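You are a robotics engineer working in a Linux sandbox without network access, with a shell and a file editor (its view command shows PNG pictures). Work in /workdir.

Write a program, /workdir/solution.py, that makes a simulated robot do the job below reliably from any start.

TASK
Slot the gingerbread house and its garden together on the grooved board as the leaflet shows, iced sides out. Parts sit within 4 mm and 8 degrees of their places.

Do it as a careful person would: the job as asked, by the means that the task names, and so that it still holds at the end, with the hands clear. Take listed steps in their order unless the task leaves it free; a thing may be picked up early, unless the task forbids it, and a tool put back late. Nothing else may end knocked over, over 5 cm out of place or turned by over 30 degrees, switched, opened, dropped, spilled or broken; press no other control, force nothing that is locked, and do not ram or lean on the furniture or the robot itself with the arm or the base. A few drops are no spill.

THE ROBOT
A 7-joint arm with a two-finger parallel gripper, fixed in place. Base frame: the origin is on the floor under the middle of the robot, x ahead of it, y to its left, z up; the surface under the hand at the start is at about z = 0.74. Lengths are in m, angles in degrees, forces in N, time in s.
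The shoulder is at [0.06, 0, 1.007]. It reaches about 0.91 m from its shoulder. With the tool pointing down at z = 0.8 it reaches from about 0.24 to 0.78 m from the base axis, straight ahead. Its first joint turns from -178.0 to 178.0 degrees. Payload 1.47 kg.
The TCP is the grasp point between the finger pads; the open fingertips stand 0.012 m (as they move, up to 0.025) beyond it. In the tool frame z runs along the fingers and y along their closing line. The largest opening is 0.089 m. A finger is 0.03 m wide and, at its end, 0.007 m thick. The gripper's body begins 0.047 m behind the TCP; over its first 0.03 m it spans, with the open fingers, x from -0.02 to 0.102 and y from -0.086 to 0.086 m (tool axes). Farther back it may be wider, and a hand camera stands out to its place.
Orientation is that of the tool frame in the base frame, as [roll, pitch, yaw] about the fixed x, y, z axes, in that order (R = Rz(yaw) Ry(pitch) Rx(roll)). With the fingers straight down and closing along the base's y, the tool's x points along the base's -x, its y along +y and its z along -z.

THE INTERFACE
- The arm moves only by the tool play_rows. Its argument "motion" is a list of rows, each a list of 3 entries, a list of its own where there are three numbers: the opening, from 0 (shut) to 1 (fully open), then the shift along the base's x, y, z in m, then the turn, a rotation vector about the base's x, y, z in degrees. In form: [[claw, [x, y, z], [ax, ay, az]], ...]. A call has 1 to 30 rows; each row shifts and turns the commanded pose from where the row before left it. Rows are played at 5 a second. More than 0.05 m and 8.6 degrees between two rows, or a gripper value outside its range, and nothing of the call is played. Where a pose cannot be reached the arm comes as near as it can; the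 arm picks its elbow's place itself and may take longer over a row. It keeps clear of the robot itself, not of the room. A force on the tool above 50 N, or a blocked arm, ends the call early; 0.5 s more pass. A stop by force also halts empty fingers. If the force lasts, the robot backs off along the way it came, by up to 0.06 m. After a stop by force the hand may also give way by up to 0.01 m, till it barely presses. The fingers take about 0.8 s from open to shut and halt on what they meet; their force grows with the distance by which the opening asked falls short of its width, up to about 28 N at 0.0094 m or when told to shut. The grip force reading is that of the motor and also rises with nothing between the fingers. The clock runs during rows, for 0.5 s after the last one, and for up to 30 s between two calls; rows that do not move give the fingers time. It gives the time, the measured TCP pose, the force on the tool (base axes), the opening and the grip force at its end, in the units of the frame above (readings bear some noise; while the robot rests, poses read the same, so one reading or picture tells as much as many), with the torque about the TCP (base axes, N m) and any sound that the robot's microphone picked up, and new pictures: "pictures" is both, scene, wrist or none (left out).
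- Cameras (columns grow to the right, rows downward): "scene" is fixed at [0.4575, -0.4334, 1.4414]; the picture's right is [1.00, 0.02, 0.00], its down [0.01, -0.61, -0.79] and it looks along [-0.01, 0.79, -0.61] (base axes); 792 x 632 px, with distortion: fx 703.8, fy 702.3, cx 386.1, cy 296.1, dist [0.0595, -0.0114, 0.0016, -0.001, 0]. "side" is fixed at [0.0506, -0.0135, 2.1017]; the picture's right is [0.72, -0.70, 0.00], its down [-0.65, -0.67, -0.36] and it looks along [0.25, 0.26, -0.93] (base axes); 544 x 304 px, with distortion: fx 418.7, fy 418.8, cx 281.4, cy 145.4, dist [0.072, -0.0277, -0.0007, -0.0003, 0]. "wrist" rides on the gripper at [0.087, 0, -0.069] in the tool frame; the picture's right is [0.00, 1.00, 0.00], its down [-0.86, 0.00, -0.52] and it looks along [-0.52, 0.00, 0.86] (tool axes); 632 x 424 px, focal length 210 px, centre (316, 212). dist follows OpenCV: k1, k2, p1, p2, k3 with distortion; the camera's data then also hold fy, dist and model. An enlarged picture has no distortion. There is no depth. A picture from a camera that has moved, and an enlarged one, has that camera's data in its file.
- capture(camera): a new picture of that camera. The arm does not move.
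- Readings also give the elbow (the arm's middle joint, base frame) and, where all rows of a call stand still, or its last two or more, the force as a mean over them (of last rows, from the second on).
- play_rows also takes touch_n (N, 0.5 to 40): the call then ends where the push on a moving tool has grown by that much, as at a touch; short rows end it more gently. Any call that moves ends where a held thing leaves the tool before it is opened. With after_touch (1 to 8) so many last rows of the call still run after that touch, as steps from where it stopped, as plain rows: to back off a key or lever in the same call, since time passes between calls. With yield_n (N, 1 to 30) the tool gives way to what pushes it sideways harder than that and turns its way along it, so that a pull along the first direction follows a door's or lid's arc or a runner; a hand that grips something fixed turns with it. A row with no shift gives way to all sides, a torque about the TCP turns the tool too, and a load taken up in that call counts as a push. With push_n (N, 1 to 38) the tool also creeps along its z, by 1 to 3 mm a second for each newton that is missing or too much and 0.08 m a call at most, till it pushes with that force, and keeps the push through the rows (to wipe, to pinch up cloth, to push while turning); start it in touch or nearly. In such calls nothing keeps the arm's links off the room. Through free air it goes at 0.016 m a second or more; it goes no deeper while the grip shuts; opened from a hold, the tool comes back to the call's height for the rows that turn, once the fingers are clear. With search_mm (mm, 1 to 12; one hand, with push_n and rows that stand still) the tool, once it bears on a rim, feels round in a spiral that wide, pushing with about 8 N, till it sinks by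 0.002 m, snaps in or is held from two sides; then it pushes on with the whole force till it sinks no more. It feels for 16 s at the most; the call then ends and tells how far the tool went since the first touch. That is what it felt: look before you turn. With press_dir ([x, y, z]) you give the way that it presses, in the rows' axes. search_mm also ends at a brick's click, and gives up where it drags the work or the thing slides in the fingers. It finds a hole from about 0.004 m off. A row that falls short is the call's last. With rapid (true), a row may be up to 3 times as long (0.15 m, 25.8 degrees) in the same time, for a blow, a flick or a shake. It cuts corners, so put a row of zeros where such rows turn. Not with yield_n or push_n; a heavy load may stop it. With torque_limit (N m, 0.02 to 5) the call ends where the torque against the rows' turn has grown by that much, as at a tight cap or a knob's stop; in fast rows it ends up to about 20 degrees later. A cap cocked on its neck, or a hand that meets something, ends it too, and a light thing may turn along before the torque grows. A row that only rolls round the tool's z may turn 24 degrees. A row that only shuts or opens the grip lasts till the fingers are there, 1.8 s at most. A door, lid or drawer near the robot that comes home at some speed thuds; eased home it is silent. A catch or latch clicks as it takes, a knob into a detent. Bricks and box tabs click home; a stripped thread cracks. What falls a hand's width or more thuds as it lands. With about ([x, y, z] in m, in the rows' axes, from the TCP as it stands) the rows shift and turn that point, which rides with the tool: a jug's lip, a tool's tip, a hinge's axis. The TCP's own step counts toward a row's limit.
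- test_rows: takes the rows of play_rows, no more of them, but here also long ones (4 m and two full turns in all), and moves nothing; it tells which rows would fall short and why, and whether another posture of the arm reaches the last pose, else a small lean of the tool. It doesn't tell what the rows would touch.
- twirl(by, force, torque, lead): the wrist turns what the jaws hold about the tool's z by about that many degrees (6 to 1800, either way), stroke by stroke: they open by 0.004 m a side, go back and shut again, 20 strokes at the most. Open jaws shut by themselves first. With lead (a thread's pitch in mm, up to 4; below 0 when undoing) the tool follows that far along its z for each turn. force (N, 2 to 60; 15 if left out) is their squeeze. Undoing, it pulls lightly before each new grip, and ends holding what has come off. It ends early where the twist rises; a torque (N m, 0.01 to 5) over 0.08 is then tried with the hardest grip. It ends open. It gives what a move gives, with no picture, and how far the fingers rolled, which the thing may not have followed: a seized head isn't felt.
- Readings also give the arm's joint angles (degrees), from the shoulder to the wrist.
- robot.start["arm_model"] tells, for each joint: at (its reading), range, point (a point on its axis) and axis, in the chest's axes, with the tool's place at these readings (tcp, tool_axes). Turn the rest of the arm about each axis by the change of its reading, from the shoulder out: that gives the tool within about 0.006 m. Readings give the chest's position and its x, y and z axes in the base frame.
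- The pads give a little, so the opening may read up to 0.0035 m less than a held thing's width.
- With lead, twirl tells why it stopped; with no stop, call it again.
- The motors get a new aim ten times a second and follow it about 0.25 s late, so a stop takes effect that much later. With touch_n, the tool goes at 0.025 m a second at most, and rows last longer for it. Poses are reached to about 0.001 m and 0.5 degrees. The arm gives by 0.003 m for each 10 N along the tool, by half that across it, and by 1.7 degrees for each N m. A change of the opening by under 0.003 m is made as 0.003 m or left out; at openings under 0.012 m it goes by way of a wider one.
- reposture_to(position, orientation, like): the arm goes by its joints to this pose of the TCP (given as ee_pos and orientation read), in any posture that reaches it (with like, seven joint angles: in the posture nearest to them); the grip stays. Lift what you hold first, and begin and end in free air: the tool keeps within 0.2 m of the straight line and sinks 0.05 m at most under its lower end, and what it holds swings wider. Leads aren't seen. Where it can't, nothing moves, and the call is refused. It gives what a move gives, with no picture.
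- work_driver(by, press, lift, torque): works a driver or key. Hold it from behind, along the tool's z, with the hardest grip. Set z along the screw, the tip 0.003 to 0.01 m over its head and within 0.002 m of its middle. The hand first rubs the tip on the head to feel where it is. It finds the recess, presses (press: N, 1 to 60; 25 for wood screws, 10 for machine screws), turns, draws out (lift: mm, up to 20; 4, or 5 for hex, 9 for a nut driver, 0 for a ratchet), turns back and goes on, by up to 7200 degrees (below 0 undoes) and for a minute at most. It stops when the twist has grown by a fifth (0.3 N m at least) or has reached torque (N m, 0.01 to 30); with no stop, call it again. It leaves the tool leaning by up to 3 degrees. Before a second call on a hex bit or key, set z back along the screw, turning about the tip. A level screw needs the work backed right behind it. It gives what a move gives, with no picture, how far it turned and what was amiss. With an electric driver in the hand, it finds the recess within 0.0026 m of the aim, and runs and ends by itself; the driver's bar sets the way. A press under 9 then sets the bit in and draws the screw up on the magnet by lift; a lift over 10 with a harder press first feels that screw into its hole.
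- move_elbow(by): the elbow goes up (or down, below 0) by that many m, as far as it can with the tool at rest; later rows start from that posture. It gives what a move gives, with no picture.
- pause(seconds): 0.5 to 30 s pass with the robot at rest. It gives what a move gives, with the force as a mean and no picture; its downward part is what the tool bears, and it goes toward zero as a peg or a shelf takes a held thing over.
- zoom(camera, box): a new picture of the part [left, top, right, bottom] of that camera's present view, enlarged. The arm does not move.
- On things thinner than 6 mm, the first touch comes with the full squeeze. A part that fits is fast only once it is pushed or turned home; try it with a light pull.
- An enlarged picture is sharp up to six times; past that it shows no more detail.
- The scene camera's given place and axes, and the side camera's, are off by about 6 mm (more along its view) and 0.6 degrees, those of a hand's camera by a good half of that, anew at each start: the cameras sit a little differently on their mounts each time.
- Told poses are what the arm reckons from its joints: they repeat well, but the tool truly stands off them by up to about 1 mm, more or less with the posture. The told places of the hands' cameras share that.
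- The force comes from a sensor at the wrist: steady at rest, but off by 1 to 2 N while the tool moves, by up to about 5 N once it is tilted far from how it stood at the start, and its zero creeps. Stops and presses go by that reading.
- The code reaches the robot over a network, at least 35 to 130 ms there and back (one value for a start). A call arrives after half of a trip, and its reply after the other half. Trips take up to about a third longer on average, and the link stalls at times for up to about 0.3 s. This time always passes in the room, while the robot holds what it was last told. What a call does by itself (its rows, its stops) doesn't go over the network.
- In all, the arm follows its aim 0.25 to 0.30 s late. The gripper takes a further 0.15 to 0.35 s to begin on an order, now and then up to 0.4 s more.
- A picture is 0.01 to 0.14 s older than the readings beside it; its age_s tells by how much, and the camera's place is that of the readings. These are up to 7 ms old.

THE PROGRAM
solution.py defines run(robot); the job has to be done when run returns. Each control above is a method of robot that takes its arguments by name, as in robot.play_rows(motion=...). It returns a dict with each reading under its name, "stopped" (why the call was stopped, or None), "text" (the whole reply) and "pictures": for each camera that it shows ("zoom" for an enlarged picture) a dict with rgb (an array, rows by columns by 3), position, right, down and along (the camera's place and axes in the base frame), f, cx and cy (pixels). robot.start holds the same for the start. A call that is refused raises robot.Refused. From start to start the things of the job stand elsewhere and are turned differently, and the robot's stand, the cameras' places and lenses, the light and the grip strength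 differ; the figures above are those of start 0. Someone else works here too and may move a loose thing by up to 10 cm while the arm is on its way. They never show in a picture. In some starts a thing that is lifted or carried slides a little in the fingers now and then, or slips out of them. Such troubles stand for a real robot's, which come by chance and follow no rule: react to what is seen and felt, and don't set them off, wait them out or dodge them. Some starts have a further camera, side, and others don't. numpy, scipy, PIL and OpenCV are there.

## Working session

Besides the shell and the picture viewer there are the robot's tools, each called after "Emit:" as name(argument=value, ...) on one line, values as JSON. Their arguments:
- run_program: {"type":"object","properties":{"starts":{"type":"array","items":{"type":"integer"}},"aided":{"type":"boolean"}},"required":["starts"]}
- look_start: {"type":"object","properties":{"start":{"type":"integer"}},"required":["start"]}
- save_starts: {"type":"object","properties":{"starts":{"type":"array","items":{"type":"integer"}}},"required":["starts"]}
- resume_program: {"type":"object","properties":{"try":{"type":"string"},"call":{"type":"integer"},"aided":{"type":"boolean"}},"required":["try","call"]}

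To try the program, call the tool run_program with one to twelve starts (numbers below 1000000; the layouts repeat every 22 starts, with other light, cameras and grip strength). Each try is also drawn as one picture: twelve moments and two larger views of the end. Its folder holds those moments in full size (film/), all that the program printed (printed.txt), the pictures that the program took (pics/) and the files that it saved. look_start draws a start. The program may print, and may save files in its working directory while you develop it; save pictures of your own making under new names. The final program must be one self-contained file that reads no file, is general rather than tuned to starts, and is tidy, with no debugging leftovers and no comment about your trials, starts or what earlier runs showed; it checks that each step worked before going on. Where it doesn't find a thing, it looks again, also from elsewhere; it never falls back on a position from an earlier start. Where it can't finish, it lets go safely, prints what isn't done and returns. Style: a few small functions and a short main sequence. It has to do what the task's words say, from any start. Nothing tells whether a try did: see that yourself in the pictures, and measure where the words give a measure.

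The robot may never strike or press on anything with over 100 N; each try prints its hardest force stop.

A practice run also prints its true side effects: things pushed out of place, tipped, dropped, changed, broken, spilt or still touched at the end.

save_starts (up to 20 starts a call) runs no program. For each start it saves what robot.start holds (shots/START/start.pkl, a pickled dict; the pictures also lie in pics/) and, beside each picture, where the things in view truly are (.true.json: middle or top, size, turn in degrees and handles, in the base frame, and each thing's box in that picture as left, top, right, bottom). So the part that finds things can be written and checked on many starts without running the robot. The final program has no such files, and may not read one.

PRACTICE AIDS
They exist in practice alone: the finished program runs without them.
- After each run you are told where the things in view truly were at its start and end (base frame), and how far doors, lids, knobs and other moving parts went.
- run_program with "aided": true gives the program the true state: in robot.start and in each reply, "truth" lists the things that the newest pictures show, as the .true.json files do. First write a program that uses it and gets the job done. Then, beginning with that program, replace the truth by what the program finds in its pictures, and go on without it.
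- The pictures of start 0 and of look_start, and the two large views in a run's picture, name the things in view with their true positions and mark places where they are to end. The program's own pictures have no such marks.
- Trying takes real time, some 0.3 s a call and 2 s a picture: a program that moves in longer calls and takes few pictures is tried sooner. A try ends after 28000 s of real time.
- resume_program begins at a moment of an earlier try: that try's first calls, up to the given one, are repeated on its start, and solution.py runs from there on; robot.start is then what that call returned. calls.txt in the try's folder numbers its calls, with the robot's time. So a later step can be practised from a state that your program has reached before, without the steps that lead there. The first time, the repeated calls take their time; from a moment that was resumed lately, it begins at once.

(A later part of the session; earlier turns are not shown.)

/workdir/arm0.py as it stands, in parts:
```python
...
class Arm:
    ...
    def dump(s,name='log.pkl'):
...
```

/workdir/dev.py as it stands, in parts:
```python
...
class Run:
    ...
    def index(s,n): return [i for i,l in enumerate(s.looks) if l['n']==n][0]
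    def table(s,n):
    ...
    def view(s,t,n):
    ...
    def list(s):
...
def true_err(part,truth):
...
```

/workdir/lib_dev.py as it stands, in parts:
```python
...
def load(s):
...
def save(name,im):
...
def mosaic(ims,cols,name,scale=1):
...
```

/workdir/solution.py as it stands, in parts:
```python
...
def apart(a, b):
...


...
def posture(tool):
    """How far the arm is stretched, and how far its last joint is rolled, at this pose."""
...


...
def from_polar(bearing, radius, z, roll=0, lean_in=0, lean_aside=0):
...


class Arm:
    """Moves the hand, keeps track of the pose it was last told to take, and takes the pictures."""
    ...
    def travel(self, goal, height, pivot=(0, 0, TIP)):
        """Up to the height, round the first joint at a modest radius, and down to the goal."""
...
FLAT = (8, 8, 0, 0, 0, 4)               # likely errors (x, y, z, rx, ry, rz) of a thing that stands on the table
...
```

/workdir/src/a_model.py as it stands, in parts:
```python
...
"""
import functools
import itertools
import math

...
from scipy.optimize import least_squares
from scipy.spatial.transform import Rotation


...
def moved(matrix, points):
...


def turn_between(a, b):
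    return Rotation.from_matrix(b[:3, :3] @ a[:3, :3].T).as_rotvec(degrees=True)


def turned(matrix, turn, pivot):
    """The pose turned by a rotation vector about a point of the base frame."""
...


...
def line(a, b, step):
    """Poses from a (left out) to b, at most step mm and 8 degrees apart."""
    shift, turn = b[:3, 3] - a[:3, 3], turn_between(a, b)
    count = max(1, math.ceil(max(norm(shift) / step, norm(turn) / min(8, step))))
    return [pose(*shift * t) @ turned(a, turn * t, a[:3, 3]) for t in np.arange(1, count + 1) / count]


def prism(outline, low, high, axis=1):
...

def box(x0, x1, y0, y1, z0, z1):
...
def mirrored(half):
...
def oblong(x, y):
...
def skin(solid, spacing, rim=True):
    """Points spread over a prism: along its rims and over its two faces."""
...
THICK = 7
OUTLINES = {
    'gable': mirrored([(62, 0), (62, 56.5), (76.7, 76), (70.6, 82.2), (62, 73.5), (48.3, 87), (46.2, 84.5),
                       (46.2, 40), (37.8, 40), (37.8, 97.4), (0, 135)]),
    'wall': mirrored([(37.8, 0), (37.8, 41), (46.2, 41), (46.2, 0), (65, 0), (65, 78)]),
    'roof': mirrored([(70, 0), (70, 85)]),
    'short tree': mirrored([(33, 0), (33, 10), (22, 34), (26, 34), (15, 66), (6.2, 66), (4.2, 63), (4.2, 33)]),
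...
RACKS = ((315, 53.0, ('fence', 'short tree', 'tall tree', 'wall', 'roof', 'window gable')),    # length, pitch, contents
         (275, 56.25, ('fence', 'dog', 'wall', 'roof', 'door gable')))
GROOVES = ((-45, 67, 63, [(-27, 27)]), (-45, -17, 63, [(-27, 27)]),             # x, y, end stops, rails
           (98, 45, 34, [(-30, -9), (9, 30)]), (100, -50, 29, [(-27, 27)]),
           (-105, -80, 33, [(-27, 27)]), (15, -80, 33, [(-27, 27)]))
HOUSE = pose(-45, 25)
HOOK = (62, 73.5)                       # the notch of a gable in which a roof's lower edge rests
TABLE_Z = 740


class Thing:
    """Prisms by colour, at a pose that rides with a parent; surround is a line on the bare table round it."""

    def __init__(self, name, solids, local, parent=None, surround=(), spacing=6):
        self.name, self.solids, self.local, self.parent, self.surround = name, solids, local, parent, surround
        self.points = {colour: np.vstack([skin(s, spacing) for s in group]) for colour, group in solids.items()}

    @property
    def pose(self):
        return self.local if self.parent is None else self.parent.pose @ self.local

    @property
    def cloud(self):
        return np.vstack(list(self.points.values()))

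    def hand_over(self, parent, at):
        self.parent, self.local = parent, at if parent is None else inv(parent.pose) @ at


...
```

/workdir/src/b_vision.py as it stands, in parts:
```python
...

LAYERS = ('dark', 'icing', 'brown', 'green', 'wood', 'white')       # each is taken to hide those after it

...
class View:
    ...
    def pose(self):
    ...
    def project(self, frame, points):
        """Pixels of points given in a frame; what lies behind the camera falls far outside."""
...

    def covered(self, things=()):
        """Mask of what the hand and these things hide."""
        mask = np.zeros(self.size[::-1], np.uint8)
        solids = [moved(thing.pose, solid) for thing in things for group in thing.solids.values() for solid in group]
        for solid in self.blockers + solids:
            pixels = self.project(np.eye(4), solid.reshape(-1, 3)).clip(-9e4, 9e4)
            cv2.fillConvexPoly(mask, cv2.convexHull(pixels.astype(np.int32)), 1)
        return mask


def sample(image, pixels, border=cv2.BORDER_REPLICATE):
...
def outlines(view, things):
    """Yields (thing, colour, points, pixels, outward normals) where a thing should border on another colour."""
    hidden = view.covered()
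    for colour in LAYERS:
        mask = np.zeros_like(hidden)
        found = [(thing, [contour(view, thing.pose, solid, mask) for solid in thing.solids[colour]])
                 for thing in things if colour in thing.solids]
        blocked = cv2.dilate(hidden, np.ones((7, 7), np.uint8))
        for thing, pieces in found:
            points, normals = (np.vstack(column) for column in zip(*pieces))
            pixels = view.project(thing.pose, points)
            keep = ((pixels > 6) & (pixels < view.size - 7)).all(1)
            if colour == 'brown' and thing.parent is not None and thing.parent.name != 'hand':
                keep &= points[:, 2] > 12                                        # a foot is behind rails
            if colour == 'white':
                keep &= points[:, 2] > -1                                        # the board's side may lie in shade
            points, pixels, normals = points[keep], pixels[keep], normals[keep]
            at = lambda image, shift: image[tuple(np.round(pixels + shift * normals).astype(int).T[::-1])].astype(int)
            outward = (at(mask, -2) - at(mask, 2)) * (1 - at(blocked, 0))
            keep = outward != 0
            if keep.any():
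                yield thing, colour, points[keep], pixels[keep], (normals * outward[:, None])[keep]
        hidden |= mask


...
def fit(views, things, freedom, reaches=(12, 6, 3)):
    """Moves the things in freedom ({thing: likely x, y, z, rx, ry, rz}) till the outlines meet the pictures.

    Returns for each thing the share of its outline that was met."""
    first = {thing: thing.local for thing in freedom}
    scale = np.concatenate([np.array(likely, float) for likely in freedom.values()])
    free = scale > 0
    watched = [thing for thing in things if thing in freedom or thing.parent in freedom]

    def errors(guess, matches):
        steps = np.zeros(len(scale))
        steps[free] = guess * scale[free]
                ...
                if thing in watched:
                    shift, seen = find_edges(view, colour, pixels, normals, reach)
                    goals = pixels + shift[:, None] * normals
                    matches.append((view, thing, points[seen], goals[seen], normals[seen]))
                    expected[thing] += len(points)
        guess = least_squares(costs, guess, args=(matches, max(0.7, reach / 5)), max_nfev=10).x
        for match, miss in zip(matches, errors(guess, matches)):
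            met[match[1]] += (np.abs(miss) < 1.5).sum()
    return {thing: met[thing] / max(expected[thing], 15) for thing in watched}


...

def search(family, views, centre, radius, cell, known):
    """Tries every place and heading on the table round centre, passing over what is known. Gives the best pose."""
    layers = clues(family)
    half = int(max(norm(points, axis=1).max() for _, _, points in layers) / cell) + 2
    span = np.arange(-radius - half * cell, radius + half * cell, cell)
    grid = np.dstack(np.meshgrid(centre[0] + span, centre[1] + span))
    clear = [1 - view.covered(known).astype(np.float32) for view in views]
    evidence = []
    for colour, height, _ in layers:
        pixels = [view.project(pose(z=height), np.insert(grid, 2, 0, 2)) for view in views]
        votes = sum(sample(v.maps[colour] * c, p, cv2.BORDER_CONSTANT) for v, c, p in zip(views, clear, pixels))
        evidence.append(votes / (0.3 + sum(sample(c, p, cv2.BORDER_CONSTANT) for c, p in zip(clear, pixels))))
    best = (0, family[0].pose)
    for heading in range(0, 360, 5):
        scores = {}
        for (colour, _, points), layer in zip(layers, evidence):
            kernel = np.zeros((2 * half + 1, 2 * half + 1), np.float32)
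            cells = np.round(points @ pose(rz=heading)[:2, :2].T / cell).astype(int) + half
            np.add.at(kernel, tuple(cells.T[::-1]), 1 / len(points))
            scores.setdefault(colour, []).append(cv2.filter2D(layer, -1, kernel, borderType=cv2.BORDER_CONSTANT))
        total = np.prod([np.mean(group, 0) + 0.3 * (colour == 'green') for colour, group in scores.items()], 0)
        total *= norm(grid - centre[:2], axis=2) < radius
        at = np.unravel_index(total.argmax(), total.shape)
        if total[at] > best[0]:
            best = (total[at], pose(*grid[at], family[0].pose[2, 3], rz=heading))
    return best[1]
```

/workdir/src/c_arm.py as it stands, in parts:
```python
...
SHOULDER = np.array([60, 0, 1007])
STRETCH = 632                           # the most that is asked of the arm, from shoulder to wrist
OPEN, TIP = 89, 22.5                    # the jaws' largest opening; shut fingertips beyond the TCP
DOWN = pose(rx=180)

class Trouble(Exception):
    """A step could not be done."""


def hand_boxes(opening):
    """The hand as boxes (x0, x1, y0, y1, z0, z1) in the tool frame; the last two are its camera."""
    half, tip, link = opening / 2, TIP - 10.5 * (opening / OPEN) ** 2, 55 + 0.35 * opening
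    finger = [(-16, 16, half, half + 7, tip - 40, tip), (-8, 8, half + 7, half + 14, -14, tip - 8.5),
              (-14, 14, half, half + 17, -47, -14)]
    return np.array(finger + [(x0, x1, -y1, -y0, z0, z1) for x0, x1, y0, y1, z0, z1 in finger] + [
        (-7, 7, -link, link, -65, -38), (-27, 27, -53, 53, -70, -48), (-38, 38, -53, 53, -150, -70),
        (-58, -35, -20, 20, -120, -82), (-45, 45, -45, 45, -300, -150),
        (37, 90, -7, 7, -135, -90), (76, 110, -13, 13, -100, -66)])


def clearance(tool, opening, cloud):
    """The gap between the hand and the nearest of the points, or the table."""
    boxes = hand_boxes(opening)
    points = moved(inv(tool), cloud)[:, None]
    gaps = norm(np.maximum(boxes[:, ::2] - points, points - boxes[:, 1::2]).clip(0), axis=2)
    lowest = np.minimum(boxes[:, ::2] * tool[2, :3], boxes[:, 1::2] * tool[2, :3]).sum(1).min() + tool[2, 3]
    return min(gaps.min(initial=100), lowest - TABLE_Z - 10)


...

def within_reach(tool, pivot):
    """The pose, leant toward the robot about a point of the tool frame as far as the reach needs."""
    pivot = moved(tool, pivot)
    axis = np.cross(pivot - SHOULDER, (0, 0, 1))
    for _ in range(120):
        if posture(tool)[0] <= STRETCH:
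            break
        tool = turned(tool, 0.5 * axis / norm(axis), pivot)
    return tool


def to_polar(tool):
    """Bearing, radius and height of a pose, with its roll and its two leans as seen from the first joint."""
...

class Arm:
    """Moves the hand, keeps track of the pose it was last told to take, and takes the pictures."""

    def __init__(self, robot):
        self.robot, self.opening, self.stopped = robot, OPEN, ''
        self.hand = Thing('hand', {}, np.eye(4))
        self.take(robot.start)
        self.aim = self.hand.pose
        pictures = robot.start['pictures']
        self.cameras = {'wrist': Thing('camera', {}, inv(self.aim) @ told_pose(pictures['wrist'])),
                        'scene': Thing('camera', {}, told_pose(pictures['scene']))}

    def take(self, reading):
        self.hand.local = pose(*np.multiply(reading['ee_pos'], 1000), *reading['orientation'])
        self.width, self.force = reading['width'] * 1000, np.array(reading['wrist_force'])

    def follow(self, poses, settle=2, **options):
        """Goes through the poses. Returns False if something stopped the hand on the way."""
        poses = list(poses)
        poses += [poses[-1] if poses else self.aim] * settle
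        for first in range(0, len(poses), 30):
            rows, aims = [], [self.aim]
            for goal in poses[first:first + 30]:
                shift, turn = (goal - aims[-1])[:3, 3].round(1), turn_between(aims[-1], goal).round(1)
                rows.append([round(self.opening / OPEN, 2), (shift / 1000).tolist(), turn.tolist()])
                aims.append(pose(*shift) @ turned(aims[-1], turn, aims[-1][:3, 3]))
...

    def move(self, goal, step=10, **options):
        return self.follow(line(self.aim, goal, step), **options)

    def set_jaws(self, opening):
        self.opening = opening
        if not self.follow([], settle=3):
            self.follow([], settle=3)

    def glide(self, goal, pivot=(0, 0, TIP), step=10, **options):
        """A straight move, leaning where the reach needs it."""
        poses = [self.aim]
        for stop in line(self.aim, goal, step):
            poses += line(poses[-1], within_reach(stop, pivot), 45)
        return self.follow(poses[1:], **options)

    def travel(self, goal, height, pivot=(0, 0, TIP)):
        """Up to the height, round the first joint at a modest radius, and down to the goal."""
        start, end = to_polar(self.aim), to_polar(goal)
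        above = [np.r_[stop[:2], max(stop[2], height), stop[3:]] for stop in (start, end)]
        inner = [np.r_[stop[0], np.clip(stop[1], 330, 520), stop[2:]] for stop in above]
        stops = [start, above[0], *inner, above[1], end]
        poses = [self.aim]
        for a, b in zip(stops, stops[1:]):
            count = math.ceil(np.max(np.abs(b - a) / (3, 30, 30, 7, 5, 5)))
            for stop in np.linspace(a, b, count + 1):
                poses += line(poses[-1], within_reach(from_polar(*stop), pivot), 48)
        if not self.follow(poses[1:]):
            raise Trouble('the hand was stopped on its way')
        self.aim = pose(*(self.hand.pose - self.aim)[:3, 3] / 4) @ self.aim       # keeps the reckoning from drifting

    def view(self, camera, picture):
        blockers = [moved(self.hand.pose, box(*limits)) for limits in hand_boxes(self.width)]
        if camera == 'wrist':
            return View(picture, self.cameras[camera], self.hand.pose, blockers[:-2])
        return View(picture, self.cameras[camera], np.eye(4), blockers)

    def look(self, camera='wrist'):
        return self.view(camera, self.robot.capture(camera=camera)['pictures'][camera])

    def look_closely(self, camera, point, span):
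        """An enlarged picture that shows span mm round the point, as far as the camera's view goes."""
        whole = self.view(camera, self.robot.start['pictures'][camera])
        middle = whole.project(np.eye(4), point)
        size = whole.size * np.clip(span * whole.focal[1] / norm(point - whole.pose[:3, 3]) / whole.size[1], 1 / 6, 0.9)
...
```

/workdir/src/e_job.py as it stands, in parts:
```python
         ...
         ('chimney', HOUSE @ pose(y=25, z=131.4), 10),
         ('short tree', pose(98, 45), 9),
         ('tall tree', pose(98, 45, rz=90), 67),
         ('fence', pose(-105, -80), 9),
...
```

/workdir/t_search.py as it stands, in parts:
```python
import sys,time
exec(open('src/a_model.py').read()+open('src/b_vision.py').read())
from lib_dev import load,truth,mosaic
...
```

View /workdir/pics/v.png

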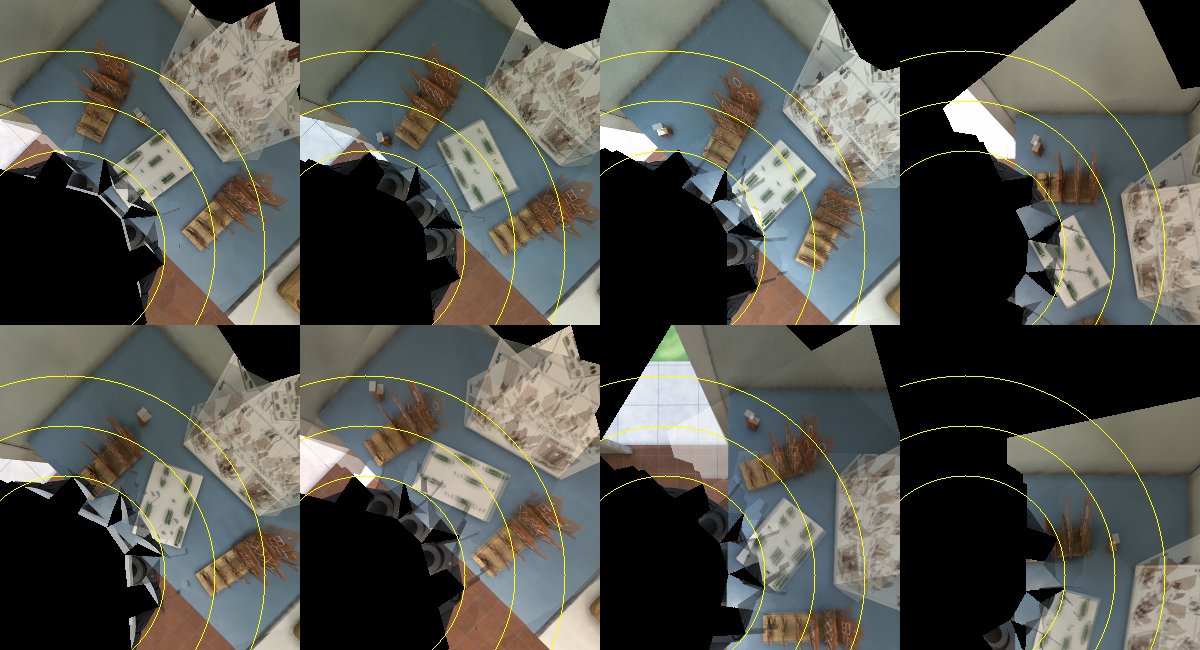

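```bash
cd /workdir && cat > t_v.py <<'E'
from dev import *
best={}
for run in ('014_start0','014_start1','014_start4','012_start7','012_start9'):
    try: R=Run(run)
    except Exception as e: print(run,e); continue
    for n,c,st,nm in R.list():
        if st=='carry' and c=='s' and nm:
            t,part=R.table(n); cam=t.arm.cameras['scene'].pose[:3,3]
            d=moved(inv(part.pose),cam); d/=norm(d)
            e=true_err(part,R.looks[R.index(n)]['truth'])
            key=(nm if 'gable' not in nm else 'gable',d[1]<0)
            if abs(d[1])>best.get(key,(0,))[0] and not abs(e[2])>1.5: best[key]=(abs(d[1]),R,n)
rows=[]
for kinds,W,H,k in ((('short tree','tall tree','fence','dog'),40,104,3.7),(('roof','wall'),78,92,3.8)):
  for front in (True,False):
    ims=[]
    for kind in kinds:
        if (kind,front) not in best: ims.append(np.zeros((int((H+5)*k),int(2*W*k),3),np.uint8)); continue
        q,R,n=best[kind,front]; t,part=R.table(n); v=R.view(t,n)
        X,Z=np.meshgrid(np.arange(int(2*W*k))/k-W,H-np.arange(int((H+5)*k))/k)
        im=sample(v.rgb,v.project(part.pose,np.dstack([X,X*0+(-3.5 if front else 3.5),Z])))
        im=(255*(im/255)**0.7).astype(np.uint8)
        o=np.array(OUTLINES[kind]); cv2.polylines(im,[np.round(np.c_[(o[:,0]+W)*k,(H-o[:,1])*k]).astype(np.int32)],True,(0,255,255),1)
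        cv2.putText(im,'%s %s %.2f'%(kind,'-y' if front else '+y',q),(2,12),0,.45,(255,255,0)); ims.append(im)
    rows.append(np.hstack(ims))
save('v',np.vstack([r[:,:1180] for r in rows]))
E
python t_v.py
```

```text
(no output)
```

View /workdir/pics/v.png

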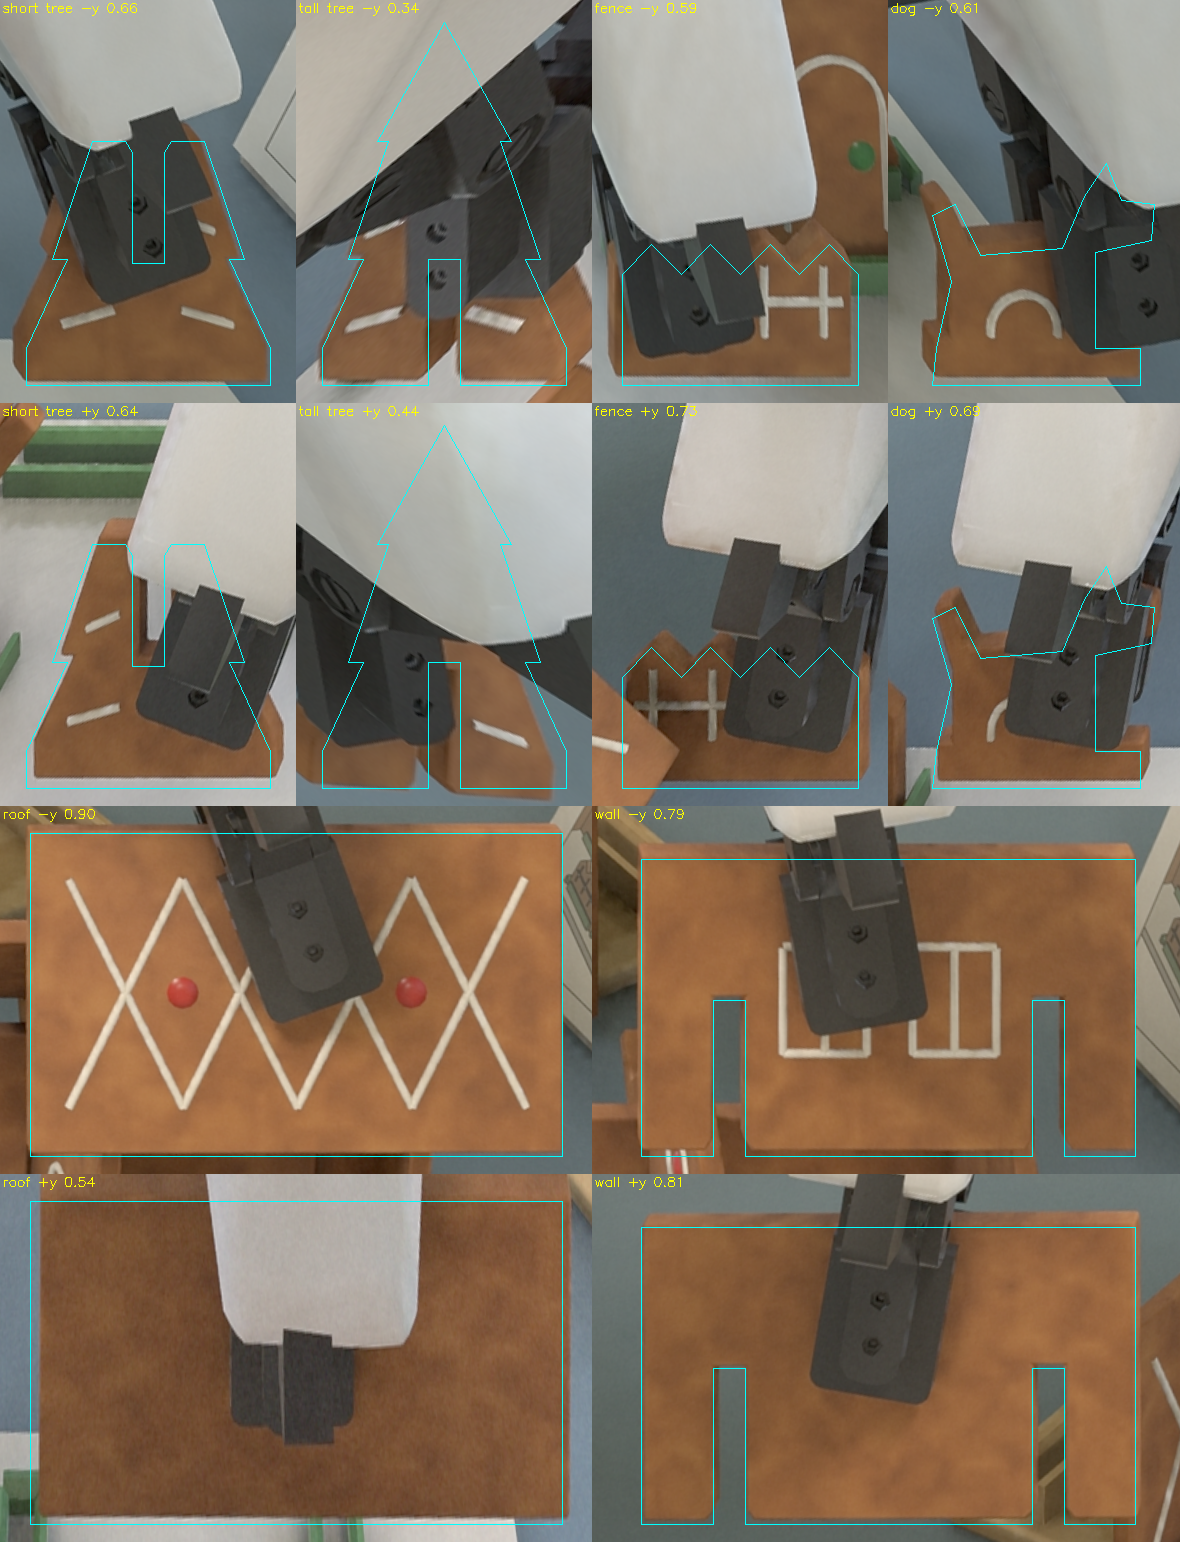

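```bash
cd /workdir && cat > exp.py <<'E'

import pickle
def run(robot):
    arm=Arm(robot); out=[]; last={}
    old=robot.play_rows
    def pr(**k):
        r=old(**k); last['r']=r; return r
    class P:
        start=robot.start
        play_rows=staticmethod(pr)
    arm.robot=P
    home=from_polar(45,450,1000)
    arm.travel(home,1000)
    r=robot.test_rows(motion=[[1,[0.1,0,0],[0,0,0]],[1,[0.5,0,0],[0,0,0]]]); print({k:v for k,v in r.items() if k!='pictures'})
    r=robot.test_rows(motion=[[1,[0.05,0,0],[0,0,0]]]); print({k:v for k,v in r.items() if k!='pictures'})
    for rad,z,roll,li,la in [(550,900,0,-60,0),(700,900,0,-60,0),(550,900,0,-45,0),(550,900,90,0,55),(550,900,-90,0,55),(550,900,90,0,-55),(550,900,45,-40,40),(550,900,-45,-40,40),(550,900,135,-30,30),(550,900,-135,-30,30),(480,900,0,40,0),(480,900,45,25,25),(450,900,160,-30,0),(450,900,0,-60,0)]:
        g=from_polar(45,rad,z,roll,li,la); ok=True
        try: arm.travel(g,z+30)
        except Trouble: ok=False
        r=last['r']; out.append((g,arm.hand.pose,r['joint angles'],r['elbow']))
        print((rad,roll,li,la),ok,np.round(apart(g,arm.hand.pose),1),np.round(posture(g)),np.round(r['joint angles']),r['stopped'] and r['text'][:200])
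        try: arm.travel(home,1000)
        except Trouble: print('back failed')
        print('     back',np.round(last['r']['joint angles']))
    pickle.dump((out,robot.start['arm_model']),open('o.pkl','wb'))
E
cat src/*.py exp.py > solution.py
```

```text
(no output)
```

Emit:
run_program(starts=[0])

```text
start 0: the program ran to its end; ended at 186 s after 41 calls; force stops 0; side effects: none; picture: runs/015_start0/film.png
truly, at the start (base frame, m): grooved board middle [0.391, 0.315, 0.749], turned -143.0 degrees; gingerbread fence middle [0.159, 0.476, 0.767], turned -26.0 degrees; gingerbread dog middle [0.185, 0.526, 0.778], turned -26.0 degrees; gingerbread wall middle [0.209, 0.577, 0.787], turned -26.0 degrees; gingerbread roof middle [0.234, 0.628, 0.79], turned -26.0 degrees; gingerbread door gable middle [0.259, 0.678, 0.815], turned -26.0 degrees; gingerbread fence middle [0.578, 0.054, 0.767], turned -45.0 degrees; gingerbread short tree middle [0.616, 0.091, 0.781], turned -45.0 degrees; gingerbread tall tree middle [0.654, 0.128, 0.797], turned -45.0 degrees; gingerbread wall middle [0.692, 0.165, 0.787], turned -45.0 degrees; gingerbread roof middle [0.73, 0.202, 0.79], turned -45.0 degrees; gingerbread window gable middle [0.767, 0.24, 0.815], turned -45.0 degrees; gingerbread chimney middle [0.364, 0.514, 0.762], turned -51.0 degrees; cooling rack middle [0.673, 0.147, 0.75], turned -45.0 degrees
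truly, at the end (base frame, m): grooved board middle [0.391, 0.315, 0.749], turned -143.0 degrees; gingerbread fence middle [0.159, 0.476, 0.767], turned -26.0 degrees; gingerbread dog middle [0.185, 0.526, 0.778], turned -26.0 degrees; gingerbread wall middle [0.209, 0.577, 0.787], turned -26.0 degrees; gingerbread roof middle [0.234, 0.628, 0.79], turned -26.0 degrees; gingerbread door gable middle [0.259, 0.678, 0.815], turned -26.0 degrees; gingerbread fence middle [0.578, 0.054, 0.767], turned -45.0 degrees; gingerbread short tree middle [0.616, 0.091, 0.781], turned -45.0 degrees; gingerbread tall tree middle [0.654, 0.128, 0.797], turned -45.0 degrees; gingerbread wall middle [0.692, 0.165, 0.787], turned -45.0 degrees; gingerbread roof middle [0.73, 0.202, 0.79], turned -45.0 degrees; gingerbread window gable middle [0.767, 0.24, 0.815], turned -45.0 degrees; gingerbread chimney middle [0.364, 0.514, 0.762], turned -51.0 degrees; leaflet middle [0.637, 0.576, 0.873], turned -52.0 degrees; cooling rack middle [0.209, 0.577, 0.75], turned -26.0 degrees; cooling rack middle [0.673, 0.147, 0.75], turned -45.0 degrees
{'stopped': None, 'text': 'would fall short: row 2 (row 2: the arm is stretched; short by 0.318 m and 0.0 degrees; no clear posture reaches the last pose from here)', 'would fall short': 'row 2 (row 2: the arm is stretched; short by 0.318 m and 0.0 degrees; no clear posture reaches the last pose from here)'}
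{'stopped': None, 'text': 'every row is in reach', 'every row is in reach': ''}
(550, 0, -60, 0) True [0.7 0.2] [302.  -0.] [ 33.  18.  14. 148.   3. -46.  -6.] None
     back [ 63.  -5. -18. 117.  -2.  68.   2.]
(700, 0, -60, 0) True [0.5 0.1] [451.  -0.] [ 32.  36.  18. 115.  14. -31. -20.] None
     back [ 77.  -6. -31. 117.  -3.  68.   2.]
(550, 0, -45, 0) True [0.3 0.2] [322.  -0.] [ 35.   9.  12. 144.   9. -18.  -9.] None
     back [ 35.  -5.  10. 117.   1.  68.  -1.]
(550, 90, 0, 55) True [0.5 0.3] [516.  99.] [  18.   33.   10.   95.   47.   80. -128.] None
     back [ 29.  -5.  15. 117.   1.  68.  -1.]
(550, -90, 0, 55) True [0.4 0.2] [516. -81.] [22. 32.  4. 95. 49. 81. 50.] None
     back [ 30.  -5.  14. 117.   2.  68.  -1.]
(550, 90, 0, -55) True [0.4 0.1] [516.  81.] [ 49.  34.  20.  94. -60.  90. -46.] None
     back [ 31.  -5.  14. 117.   1.  68.  -1.]
(550, 45, -40, 40) True [1. 0.] [344.  56.] [  36.    9.    1.  130.   94.   36. -119.] None
     back [ 28.  -5.  17. 117.   2.  68.  -2.]
(550, -45, -40, 40) True [0.4 0.3] [344. -34.] [ 28.   9.   8. 130.  93.  34. -28.] None
     back [ 26.  -5.  18. 117.   2.  68.  -2.]
(550, 135, -30, 30) True [0.7 0. ] [373. 142.] [ 141.  -40. -102.  133.  -18.   13. -129.] None
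     back [ 90.  -7. -43. 117.  -5.  68.   4.]
(550, -135, -30, 30) True [0.3 0.2] [ 373. -128.] [ 85.  13. -49. 126.  76.  40.  77.] None
     back [ 94.  -7. -47. 117.  -6.  68.   5.]
(480, 0, 40, 0) True [0.4 0.2] [595.   0.] [ 70.  48. -41.  69.  20. 112. -16.] None
     back [ 98.  -8. -50. 117.  -7.  68.   5.]
(480, 45, 25, 25) True [0.6 0.3] [541.  50.] [ 66.  36. -41.  88.  35.  99. -76.] None
     back [ 96.  -8. -49. 117.  -6.  68.   5.]
(450, 160, -30, 0) True [0.3 0. ] [270. 160.] [ 110.  -28.  -71.  148.  -68.   22. -111.] None
     back [ 92.  -7. -45. 117.  -5.  68.   4.]
(450, 0, -60, 0) True [0.2 0.3] [204.  -0.] [-13.  14.  62. 167.  11. -55. -16.] None
     back [ -95.  -43.  106.   80. -139.  -86.  148.]
```

```bash
cd /workdir && cat > t_v.py <<'E'
from dev import *
out,m=pickle.load(open('runs/015_start0/o.pkl','rb'))
def fk(q):
    T=np.eye(4); pts=[]
    for a0,a,p,ax in zip(m['at'],q,m['point'],m['axis']):
        p=np.array(p)*1e3+(0,0,1007); pts.append(moved(T,p)); T=T@turned(np.eye(4),np.array(ax)*(a-a0),p)
    return pts
for g,h,q,e in out:
    P=fk(q); W=moved(inv(h),P[5]); E=moved(inv(h),P[3])
    print(np.round(W),'true roll %.0f model %.0f'%(math.degrees(math.atan2(-W[1],-W[0])),posture(g)[1]),'W height over TCP %.0f'%(P[5][2]-h[2,3]),'stretch %.0f %.0f'%(norm(P[5]-SHOULDER),posture(g)[0]))
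R=Run('014_start0'); ims=[]
for n in (213,230):
    t,part=R.table(n); v=R.view(t,n); k=4
    X,Y=np.meshgrid(np.arange(130*k)/k-65,40-np.arange(80*k)/k)
    for z in (12,):
        im=sample(v.rgb,v.project(part.pose@pose(y=56.25 if n==230 else 53),np.dstack([X,Y,X*0+z]))); im=(255*(im/255)**0.7).astype(np.uint8)
        for x in range(-60,61,10): cv2.line(im,((x+65)*k,0),((x+65)*k,8),(0,255,255))
        for y in (-10.5,-4.5,4.5,10.5): cv2.line(im,(0,int((40-y)*k)),(130*k,int((40-y)*k)),(0,255,255))
        ims.append(im)
mosaic(ims,2,'v')
E
python t_v.py
```

```text
[ -76.   -8. -247.] true roll 6 model -0 W height over TCP 58 stretch 302 302
[ -72.  -26. -247.] true roll 20 model -0 W height over TCP 61 stretch 454 451
[ -75.  -12. -247.] true roll 9 model -0 W height over TCP 121 stretch 323 322
[  47.  -60. -247.] true roll 128 model 99 W height over TCP 181 stretch 526 516
[ -49.   58. -247.] true roll -50 model -81 W height over TCP 182 stretch 526 516
[ -53.  -54. -247.] true roll 46 model 81 W height over TCP 185 stretch 530 516
[  36.  -67. -246.] true roll 118 model 56 W height over TCP 181 stretch 386 344
[ -67.  -35. -247.] true roll 28 model -34 W height over TCP 181 stretch 387 344
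[  48.  -59. -247.] true roll 129 model 142 W height over TCP 149 stretch 375 373
[ -17.   75. -247.] true roll -77 model -128 W height over TCP 199 stretch 404 373
[ -73.  -21. -247.] true roll 16 model 0 W height over TCP 236 stretch 597 595
[ -18.  -74. -247.] true roll 76 model 50 W height over TCP 244 stretch 548 541
[  27.  -72. -247.] true roll 111 model 160 W height over TCP 189 stretch 300 270
[ -73.  -21. -247.] true roll 16 model -0 W height over TCP 61 stretch 206 204
```

View /workdir/pics/v.png

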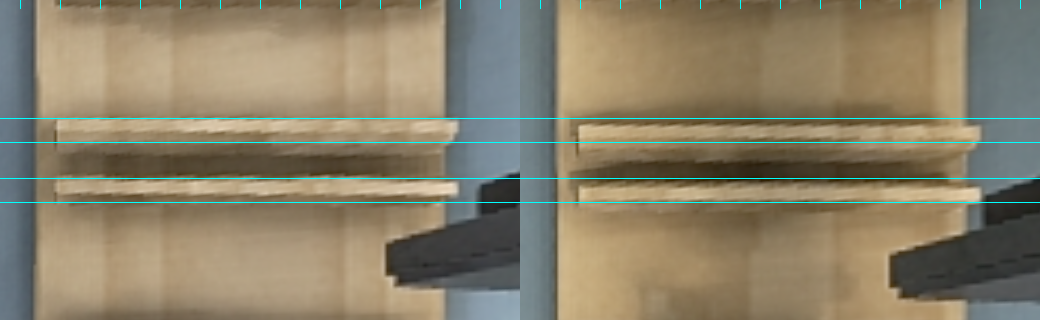

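```bash
cd /workdir && cp -r src src_v1 && python - <<'E'
s=open('src/a_model.py').read()
s=s.replace('''import functools
import itertools
''','''import collections
import functools
import heapq
import itertools
''')
s=s.replace('''from scipy.spatial.transform import Rotation
''','''from scipy.spatial import cKDTree
from scipy.spatial.transform import Rotation
''')
s=s.replace('''def turn_between(a, b):''','''def shifted(matrix, shift):
    """The pose, or poses, shifted along the base's axes."""
    matrix = matrix.copy()
    matrix[..., :3, 3] += shift
    return matrix


def raised(matrix, height):
    return shifted(matrix, (0, 0, height))


def turn_between(a, b):''')
s=s.replace("return [pose(*shift * t) @ turned(a, turn * t, a[:3, 3]) for t","return [shifted(turned(a, turn * t, a[:3, 3]), shift * t) for t")
a=s.index('class Thing:')
s=s[:a]+'''FLAT = (3, 3, 0, 0, 0, 2)               # likely errors (x, y, z, rx, ry, rz) of a thing that stands on the table,
RACKED = (0.5, 0.5, 0, 2, 0, 0.5)       # of a part as it came in its rack,
LOOSE = (2, 1.5, 1.5, 2, 1.5, 1.5)      # and of a part that has been handled


class Thing:
    """Prisms by colour, at a pose that rides with a parent; surround is a line on the bare table round it."""

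    def __init__(self, name, solids, local, parent=None, surround=(), spacing=6):
        self.name, self.solids, self.local, self.parent, self.surround = name, solids, local, parent, surround
        self.points = {colour: np.vstack([skin(s, spacing) for s in group]) for colour, group in solids.items()}
        self.cloud = np.vstack([np.zeros((0, 3)), *self.points.values()])
        self.slack, self.grooves = FLAT, []

    @property
    def pose(self):
        return self.local if self.parent is None else self.parent.pose @ self.local

    def hand_over(self, parent, at):
        self.parent, self.local = parent, at if parent is None else inv(parent.pose) @ at


def make_part(name, local, parent=None):
    kind = 'gable' if 'gable' in name else name
    half = 12 if kind == 'chimney' else THICK / 2
    solids = {'brown': [prism(OUTLINES[kind], -half, half)]}
    if kind == 'chimney':
        solids['icing'] = [box(-17, 17, -11, 11, 42, 43.5)]
    part = Thing(name, solids, local, parent, oblong(30, 24))
    part.kind, part.slack = kind, RACKED if parent else FLAT
    part.middle = np.array([0, 0, np.max(OUTLINES[kind], 0)[1] / 2])
    return part


def rail(side, gap, width, height):
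    return np.array([(gap, 0), (gap + width, 0), (gap + width, height), (gap + 2, height), (gap, height - 2.6)]) * (side, 1)


def make_board():
    rails = []
    for (x, y, stop, spans), side in itertools.product(GROOVES, (1, -1)):
        rails += [prism(rail(side, 4, 4, 8.8) + (y, 0), x + a, x + b, axis=0) for a, b in spans]
        rails.append(prism(rail(side, stop, 4, 7) + (x, 0), y - 6, y + 6))
    plate = mirrored([(145, -100), (150, -95), (150, 95), (145, 100)])
    solids = {'green': rails, 'white': [prism(plate, -8, 0, axis=2)]}
    board = Thing('board', solids, pose(z=TABLE_Z + 10), surround=oblong(162, 112), spacing=10)
    board.grooves = [(pose(x, y), stop) for x, y, stop, _ in GROOVES]
    return board


def make_rack(length, pitch, names):
    places = pitch * (np.arange(len(names)) - (len(names) - 1) / 2)
    rails = [prism(rail(side, 4.5, 5, 12) + (y, 0), -50, 50, axis=0) for y in places for side in (1, -1)]
    solids = {'wood': [box(-55, 55, -length / 2, length / 2, -7, 0), *rails]}
    rack = Thing('rack', solids, pose(z=TABLE_Z + 8), surround=oblong(80, length / 2 + 12), spacing=10)
    rack.grooves = [(pose(y=y), 100) for y in places]
    return [rack] + [make_part(name, pose(y=y), rack) for y, name in zip(places, names)]


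def make_leaflet():
    sheet = prism([(0, 0), (2, 0), (143, 265), (141, 265)], -210, 210, axis=0)
    surround = [(-230, 30), (-230, -15), (0, -15), (230, -15), (230, 30)]
    return Thing('leaflet', {'white': [sheet]}, pose(z=TABLE_Z), surround=surround, spacing=15)


'''
s=s.replace("TABLE_Z = 740\n\n\nFLAT","TABLE_Z = 740\nFLAT")
open('src/a_model.py','w').write(s)

s=open('src/b_vision.py').read()
s=s.replace("LAYERS = ('dark', 'icing',","LAYERS = ('icing',")
s=s.replace('''                 for thing in things if colour in thing.solids]
''','''                 for thing in things if colour in thing.solids and (colour != 'icing' or view.facing(thing)[2] > 0.2)]
''')
s=s.replace('''    def covered(self, things=()):''','''    def facing(self, thing):
        """The direction from a thing to the camera, in the thing's axes."""
        toward = moved(inv(thing.pose), self.pose[:3, 3])
        return toward / norm(toward)

    def covered(self, things=()):''')
s=s.replace("if colour == 'brown' and thing.parent is not None and thing.parent.name != 'hand':\n                keep &= points[:, 2] > 12                                        # a foot is behind rails",
"if colour == 'brown' and thing.parent is not None and thing.parent.grooves:\n                keep &= moved(thing.local, points)[:, 2] > 12                    # a foot is behind rails")
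s=s.replace('''    Returns for each thing the share of its outline that was met."""''','''    Returns for each thing the share of its outline that was met; of a hidden thing, 0.4."""''')
s=s.replace("met[thing] / max(expected[thing], 15)","(met[thing] + 4) / (expected[thing] + 10)")
s=s.replace('''def search(family,''','''def level_grid(centre, radius, cell):
    span = np.arange(-radius, radius, cell)
    return np.dstack(np.meshgrid(centre[0] + span, centre[1] + span, [0])).reshape(len(span), len(span), 3)


def survey_map(views, images, weights, grid, height):
    """The weighted mean, over the views, of what their images show at a level grid."""
    pixels = [view.project(pose(z=height), grid) for view in views]
    total = sum(sample(i * w, p, cv2.BORDER_CONSTANT) for i, w, p in zip(images, weights, pixels))
    return total / (0.3 + sum(sample(w, p, cv2.BORDER_CONSTANT) for w, p in zip(weights, pixels)))


def search(family,''')
a=s.index("    span = np.arange(-radius - half * cell"); b=s.index("    best = (0, family[0].pose)")
s=s[:a]+'''    grid = level_grid(centre, radius + half * cell, cell)
    clear = [1 - view.covered(known).astype(np.float32) for view in views]
    evidence = [survey_map(views, [view.maps[colour] for view in views], clear, grid, z) for colour, z, _ in layers]
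'''+s[b:]
s=s.replace("total *= norm(grid - centre[:2], axis=2) < radius","total *= norm(grid[..., :2] - centre[:2], axis=2) < radius")
s=s.replace("pose(*grid[at], family[0].pose[2, 3], rz=heading)","pose(*grid[at][:2], family[0].pose[2, 3], rz=heading)")
s=s.replace('''np.dstack(np.meshgrid(centre[0] + span, centre[1] + span, [0])).reshape(len(span), len(span), 3)''','''np.concatenate(np.meshgrid(centre[0] + span, centre[1] + span, [0]), axis=2)''')
s=s.rstrip('\n')+'''


def stray(view, known):
    """A map of gingerbread that nothing known explains: 1 there, -1 elsewhere, 0 where the view is blocked."""
    return (2 * view.maps['brown'] - 1) * (1 - cv2.dilate(view.covered(known), np.ones((5, 5), np.uint8)))


def sightings(views, known, centre, top):
    """Places over the table's top (an outline) where the views agree on stray gingerbread, the largest first."""
    grid = level_grid(centre, 600, 6)
    maps = [stray(view, known) for view in views]
    heights = TABLE_Z + np.arange(6, 180, 12)
    votes = np.array([sum(sample(image, view.project(pose(z=z), grid), cv2.BORDER_CONSTANT)
                          for view, image in zip(views, maps)) - (z - TABLE_Z) / 400 for z in heights])
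    inside = cv2.fillConvexPoly(np.zeros(grid.shape[:2]), ((top - grid[0, 0, :2]) / 6).astype(np.int32), 1)
    score = cv2.GaussianBlur((votes.max(0) - 1.2).clip(0) * inside, (0, 0), 3)
    while score.max() > 0.04:
        at = np.unravel_index(score.argmax(), score.shape)
        yield grid[at] + (0, 0, heights[votes[:, at[0], at[1]].argmax()])
        score *= norm(grid - grid[at], axis=2) > 100


def tumble(part, views, known, centre):
    """Tries a part every way round near centre, and improves the poses that cover most stray gingerbread."""
    random = np.random.default_rng(0)
    solid = part.solids['brown'][0]
    face = skin(solid, 2, rim=False)
    points = (face[random.choice(len(face), 150)] - part.middle) * np.insert(np.ones((150, 2)), 1, random.random(150), 1)
    area, side = 2 * len(face), np.ptp(solid[..., 1]) * math.sqrt(2 * len(face))
    maps = [stray(view, known) for view in views]

    def judge(turns, places):
        spread = points @ turns.transpose(0, 2, 1)
        places[:, 2] = np.maximum(places[:, 2], TABLE_Z + 1 - spread[..., 2].min(1))
        scores = 0
        for view, image in zip(views, maps):
            rays = places - view.pose[:3, 3]
            square = np.abs((rays * turns[..., 1]).sum(1)) / norm(rays, axis=1)
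            seen = sample(image, view.project(np.eye(4), spread + places[:, None]), cv2.BORDER_CONSTANT)
            scores += seen.mean(1) * (area * square + side * np.sqrt(1 - square ** 2)) / (rays ** 2).sum(1)
        return scores

    angles = random.uniform(-180, 180, (3000, 3))
    angles[:2000, 1] = random.choice((-90, 0, 90, 180), 2000)
    angles[:2000, 0] = random.choice((-90, 0, 90, 180), 2000)
    turns = Rotation.from_euler('yxz', angles, degrees=True).as_matrix()
    places = centre + random.normal(size=(3000, 3)) * (15, 15, 30)
    scores = judge(turns, places)
    for size in np.geomspace(14, 1.5, 7):
        for _ in range(6 + int(40 / size)):
            steps = random.normal(size=(len(scores), 6)) * size * random.random((len(scores), 1))
            new = Rotation.from_rotvec(steps[:, 3:], degrees=True).as_matrix() @ turns, places + steps[:, :3]
            new_scores = judge(*new)
            better = new_scores > scores
            turns[better], places[better], scores[better] = new[0][better], new[1][better], new_scores[better]
        best = np.argsort(-scores)[:int(0.5 * len(scores))]
        turns, places, scores = turns[best], places[best], scores[best]
    return [np.vstack([np.c_[turn, place - turn @ part.middle], (0, 0, 0, 1)]) for turn, place in zip(turns, places)]


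def shows_icing(part, views, known):
    """Whether the middle of the face that the views see best bears icing, and whether that is the -y face."""
    middle = np.concatenate(np.meshgrid(np.arange(-30, 30, 0.5), [0], np.arange(22, 60, 0.5)), axis=0).transpose(1, 2, 0)
    plain, seen = 0, 0
    side = np.sign(max((view.facing(part)[1] for view in views), key=abs))
    for view in views:
        image = sample(stray(view, known), view.project(part.pose, middle + (0, side * THICK / 2, 0)))
        weight = max(0, side * view.facing(part)[1]) ** 2
        plain, seen = plain + weight * (image > 0).sum(), seen + weight * (image != 0).sum()
    return plain < 0.975 * seen, side < 0


'''
open('src/b_vision.py','w').write(s)

s=open('src/c_arm.py').read()
s=s.replace('''class Trouble(Exception):
    """A step could not be done."""


def hand_boxes(opening):''','''class Trouble(Exception):
    """The job cannot go on."""


class Mishap(Exception):
    """A move went wrong, and may be tried again."""


def tip_at(opening):
    return TIP - 10.5 * (opening / OPEN) ** 2


def hand_boxes(opening):''')
s=s.replace("opening / 2, TIP - 10.5 * (opening / OPEN) ** 2, 55","opening / 2, tip_at(opening), 55")
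a=s.index("def clearance("); b=s.index("def within_reach(")
s=s[:a]+'''def posture(tools):
    """How far the arm is stretched, and how far its last joint is rolled, at these poses."""
    x, y, z = np.einsum('...i,...ij->j...', tools[..., :3, 3] - 247 * tools[..., :3, 2] - SHOULDER, tools[..., :3, :3])
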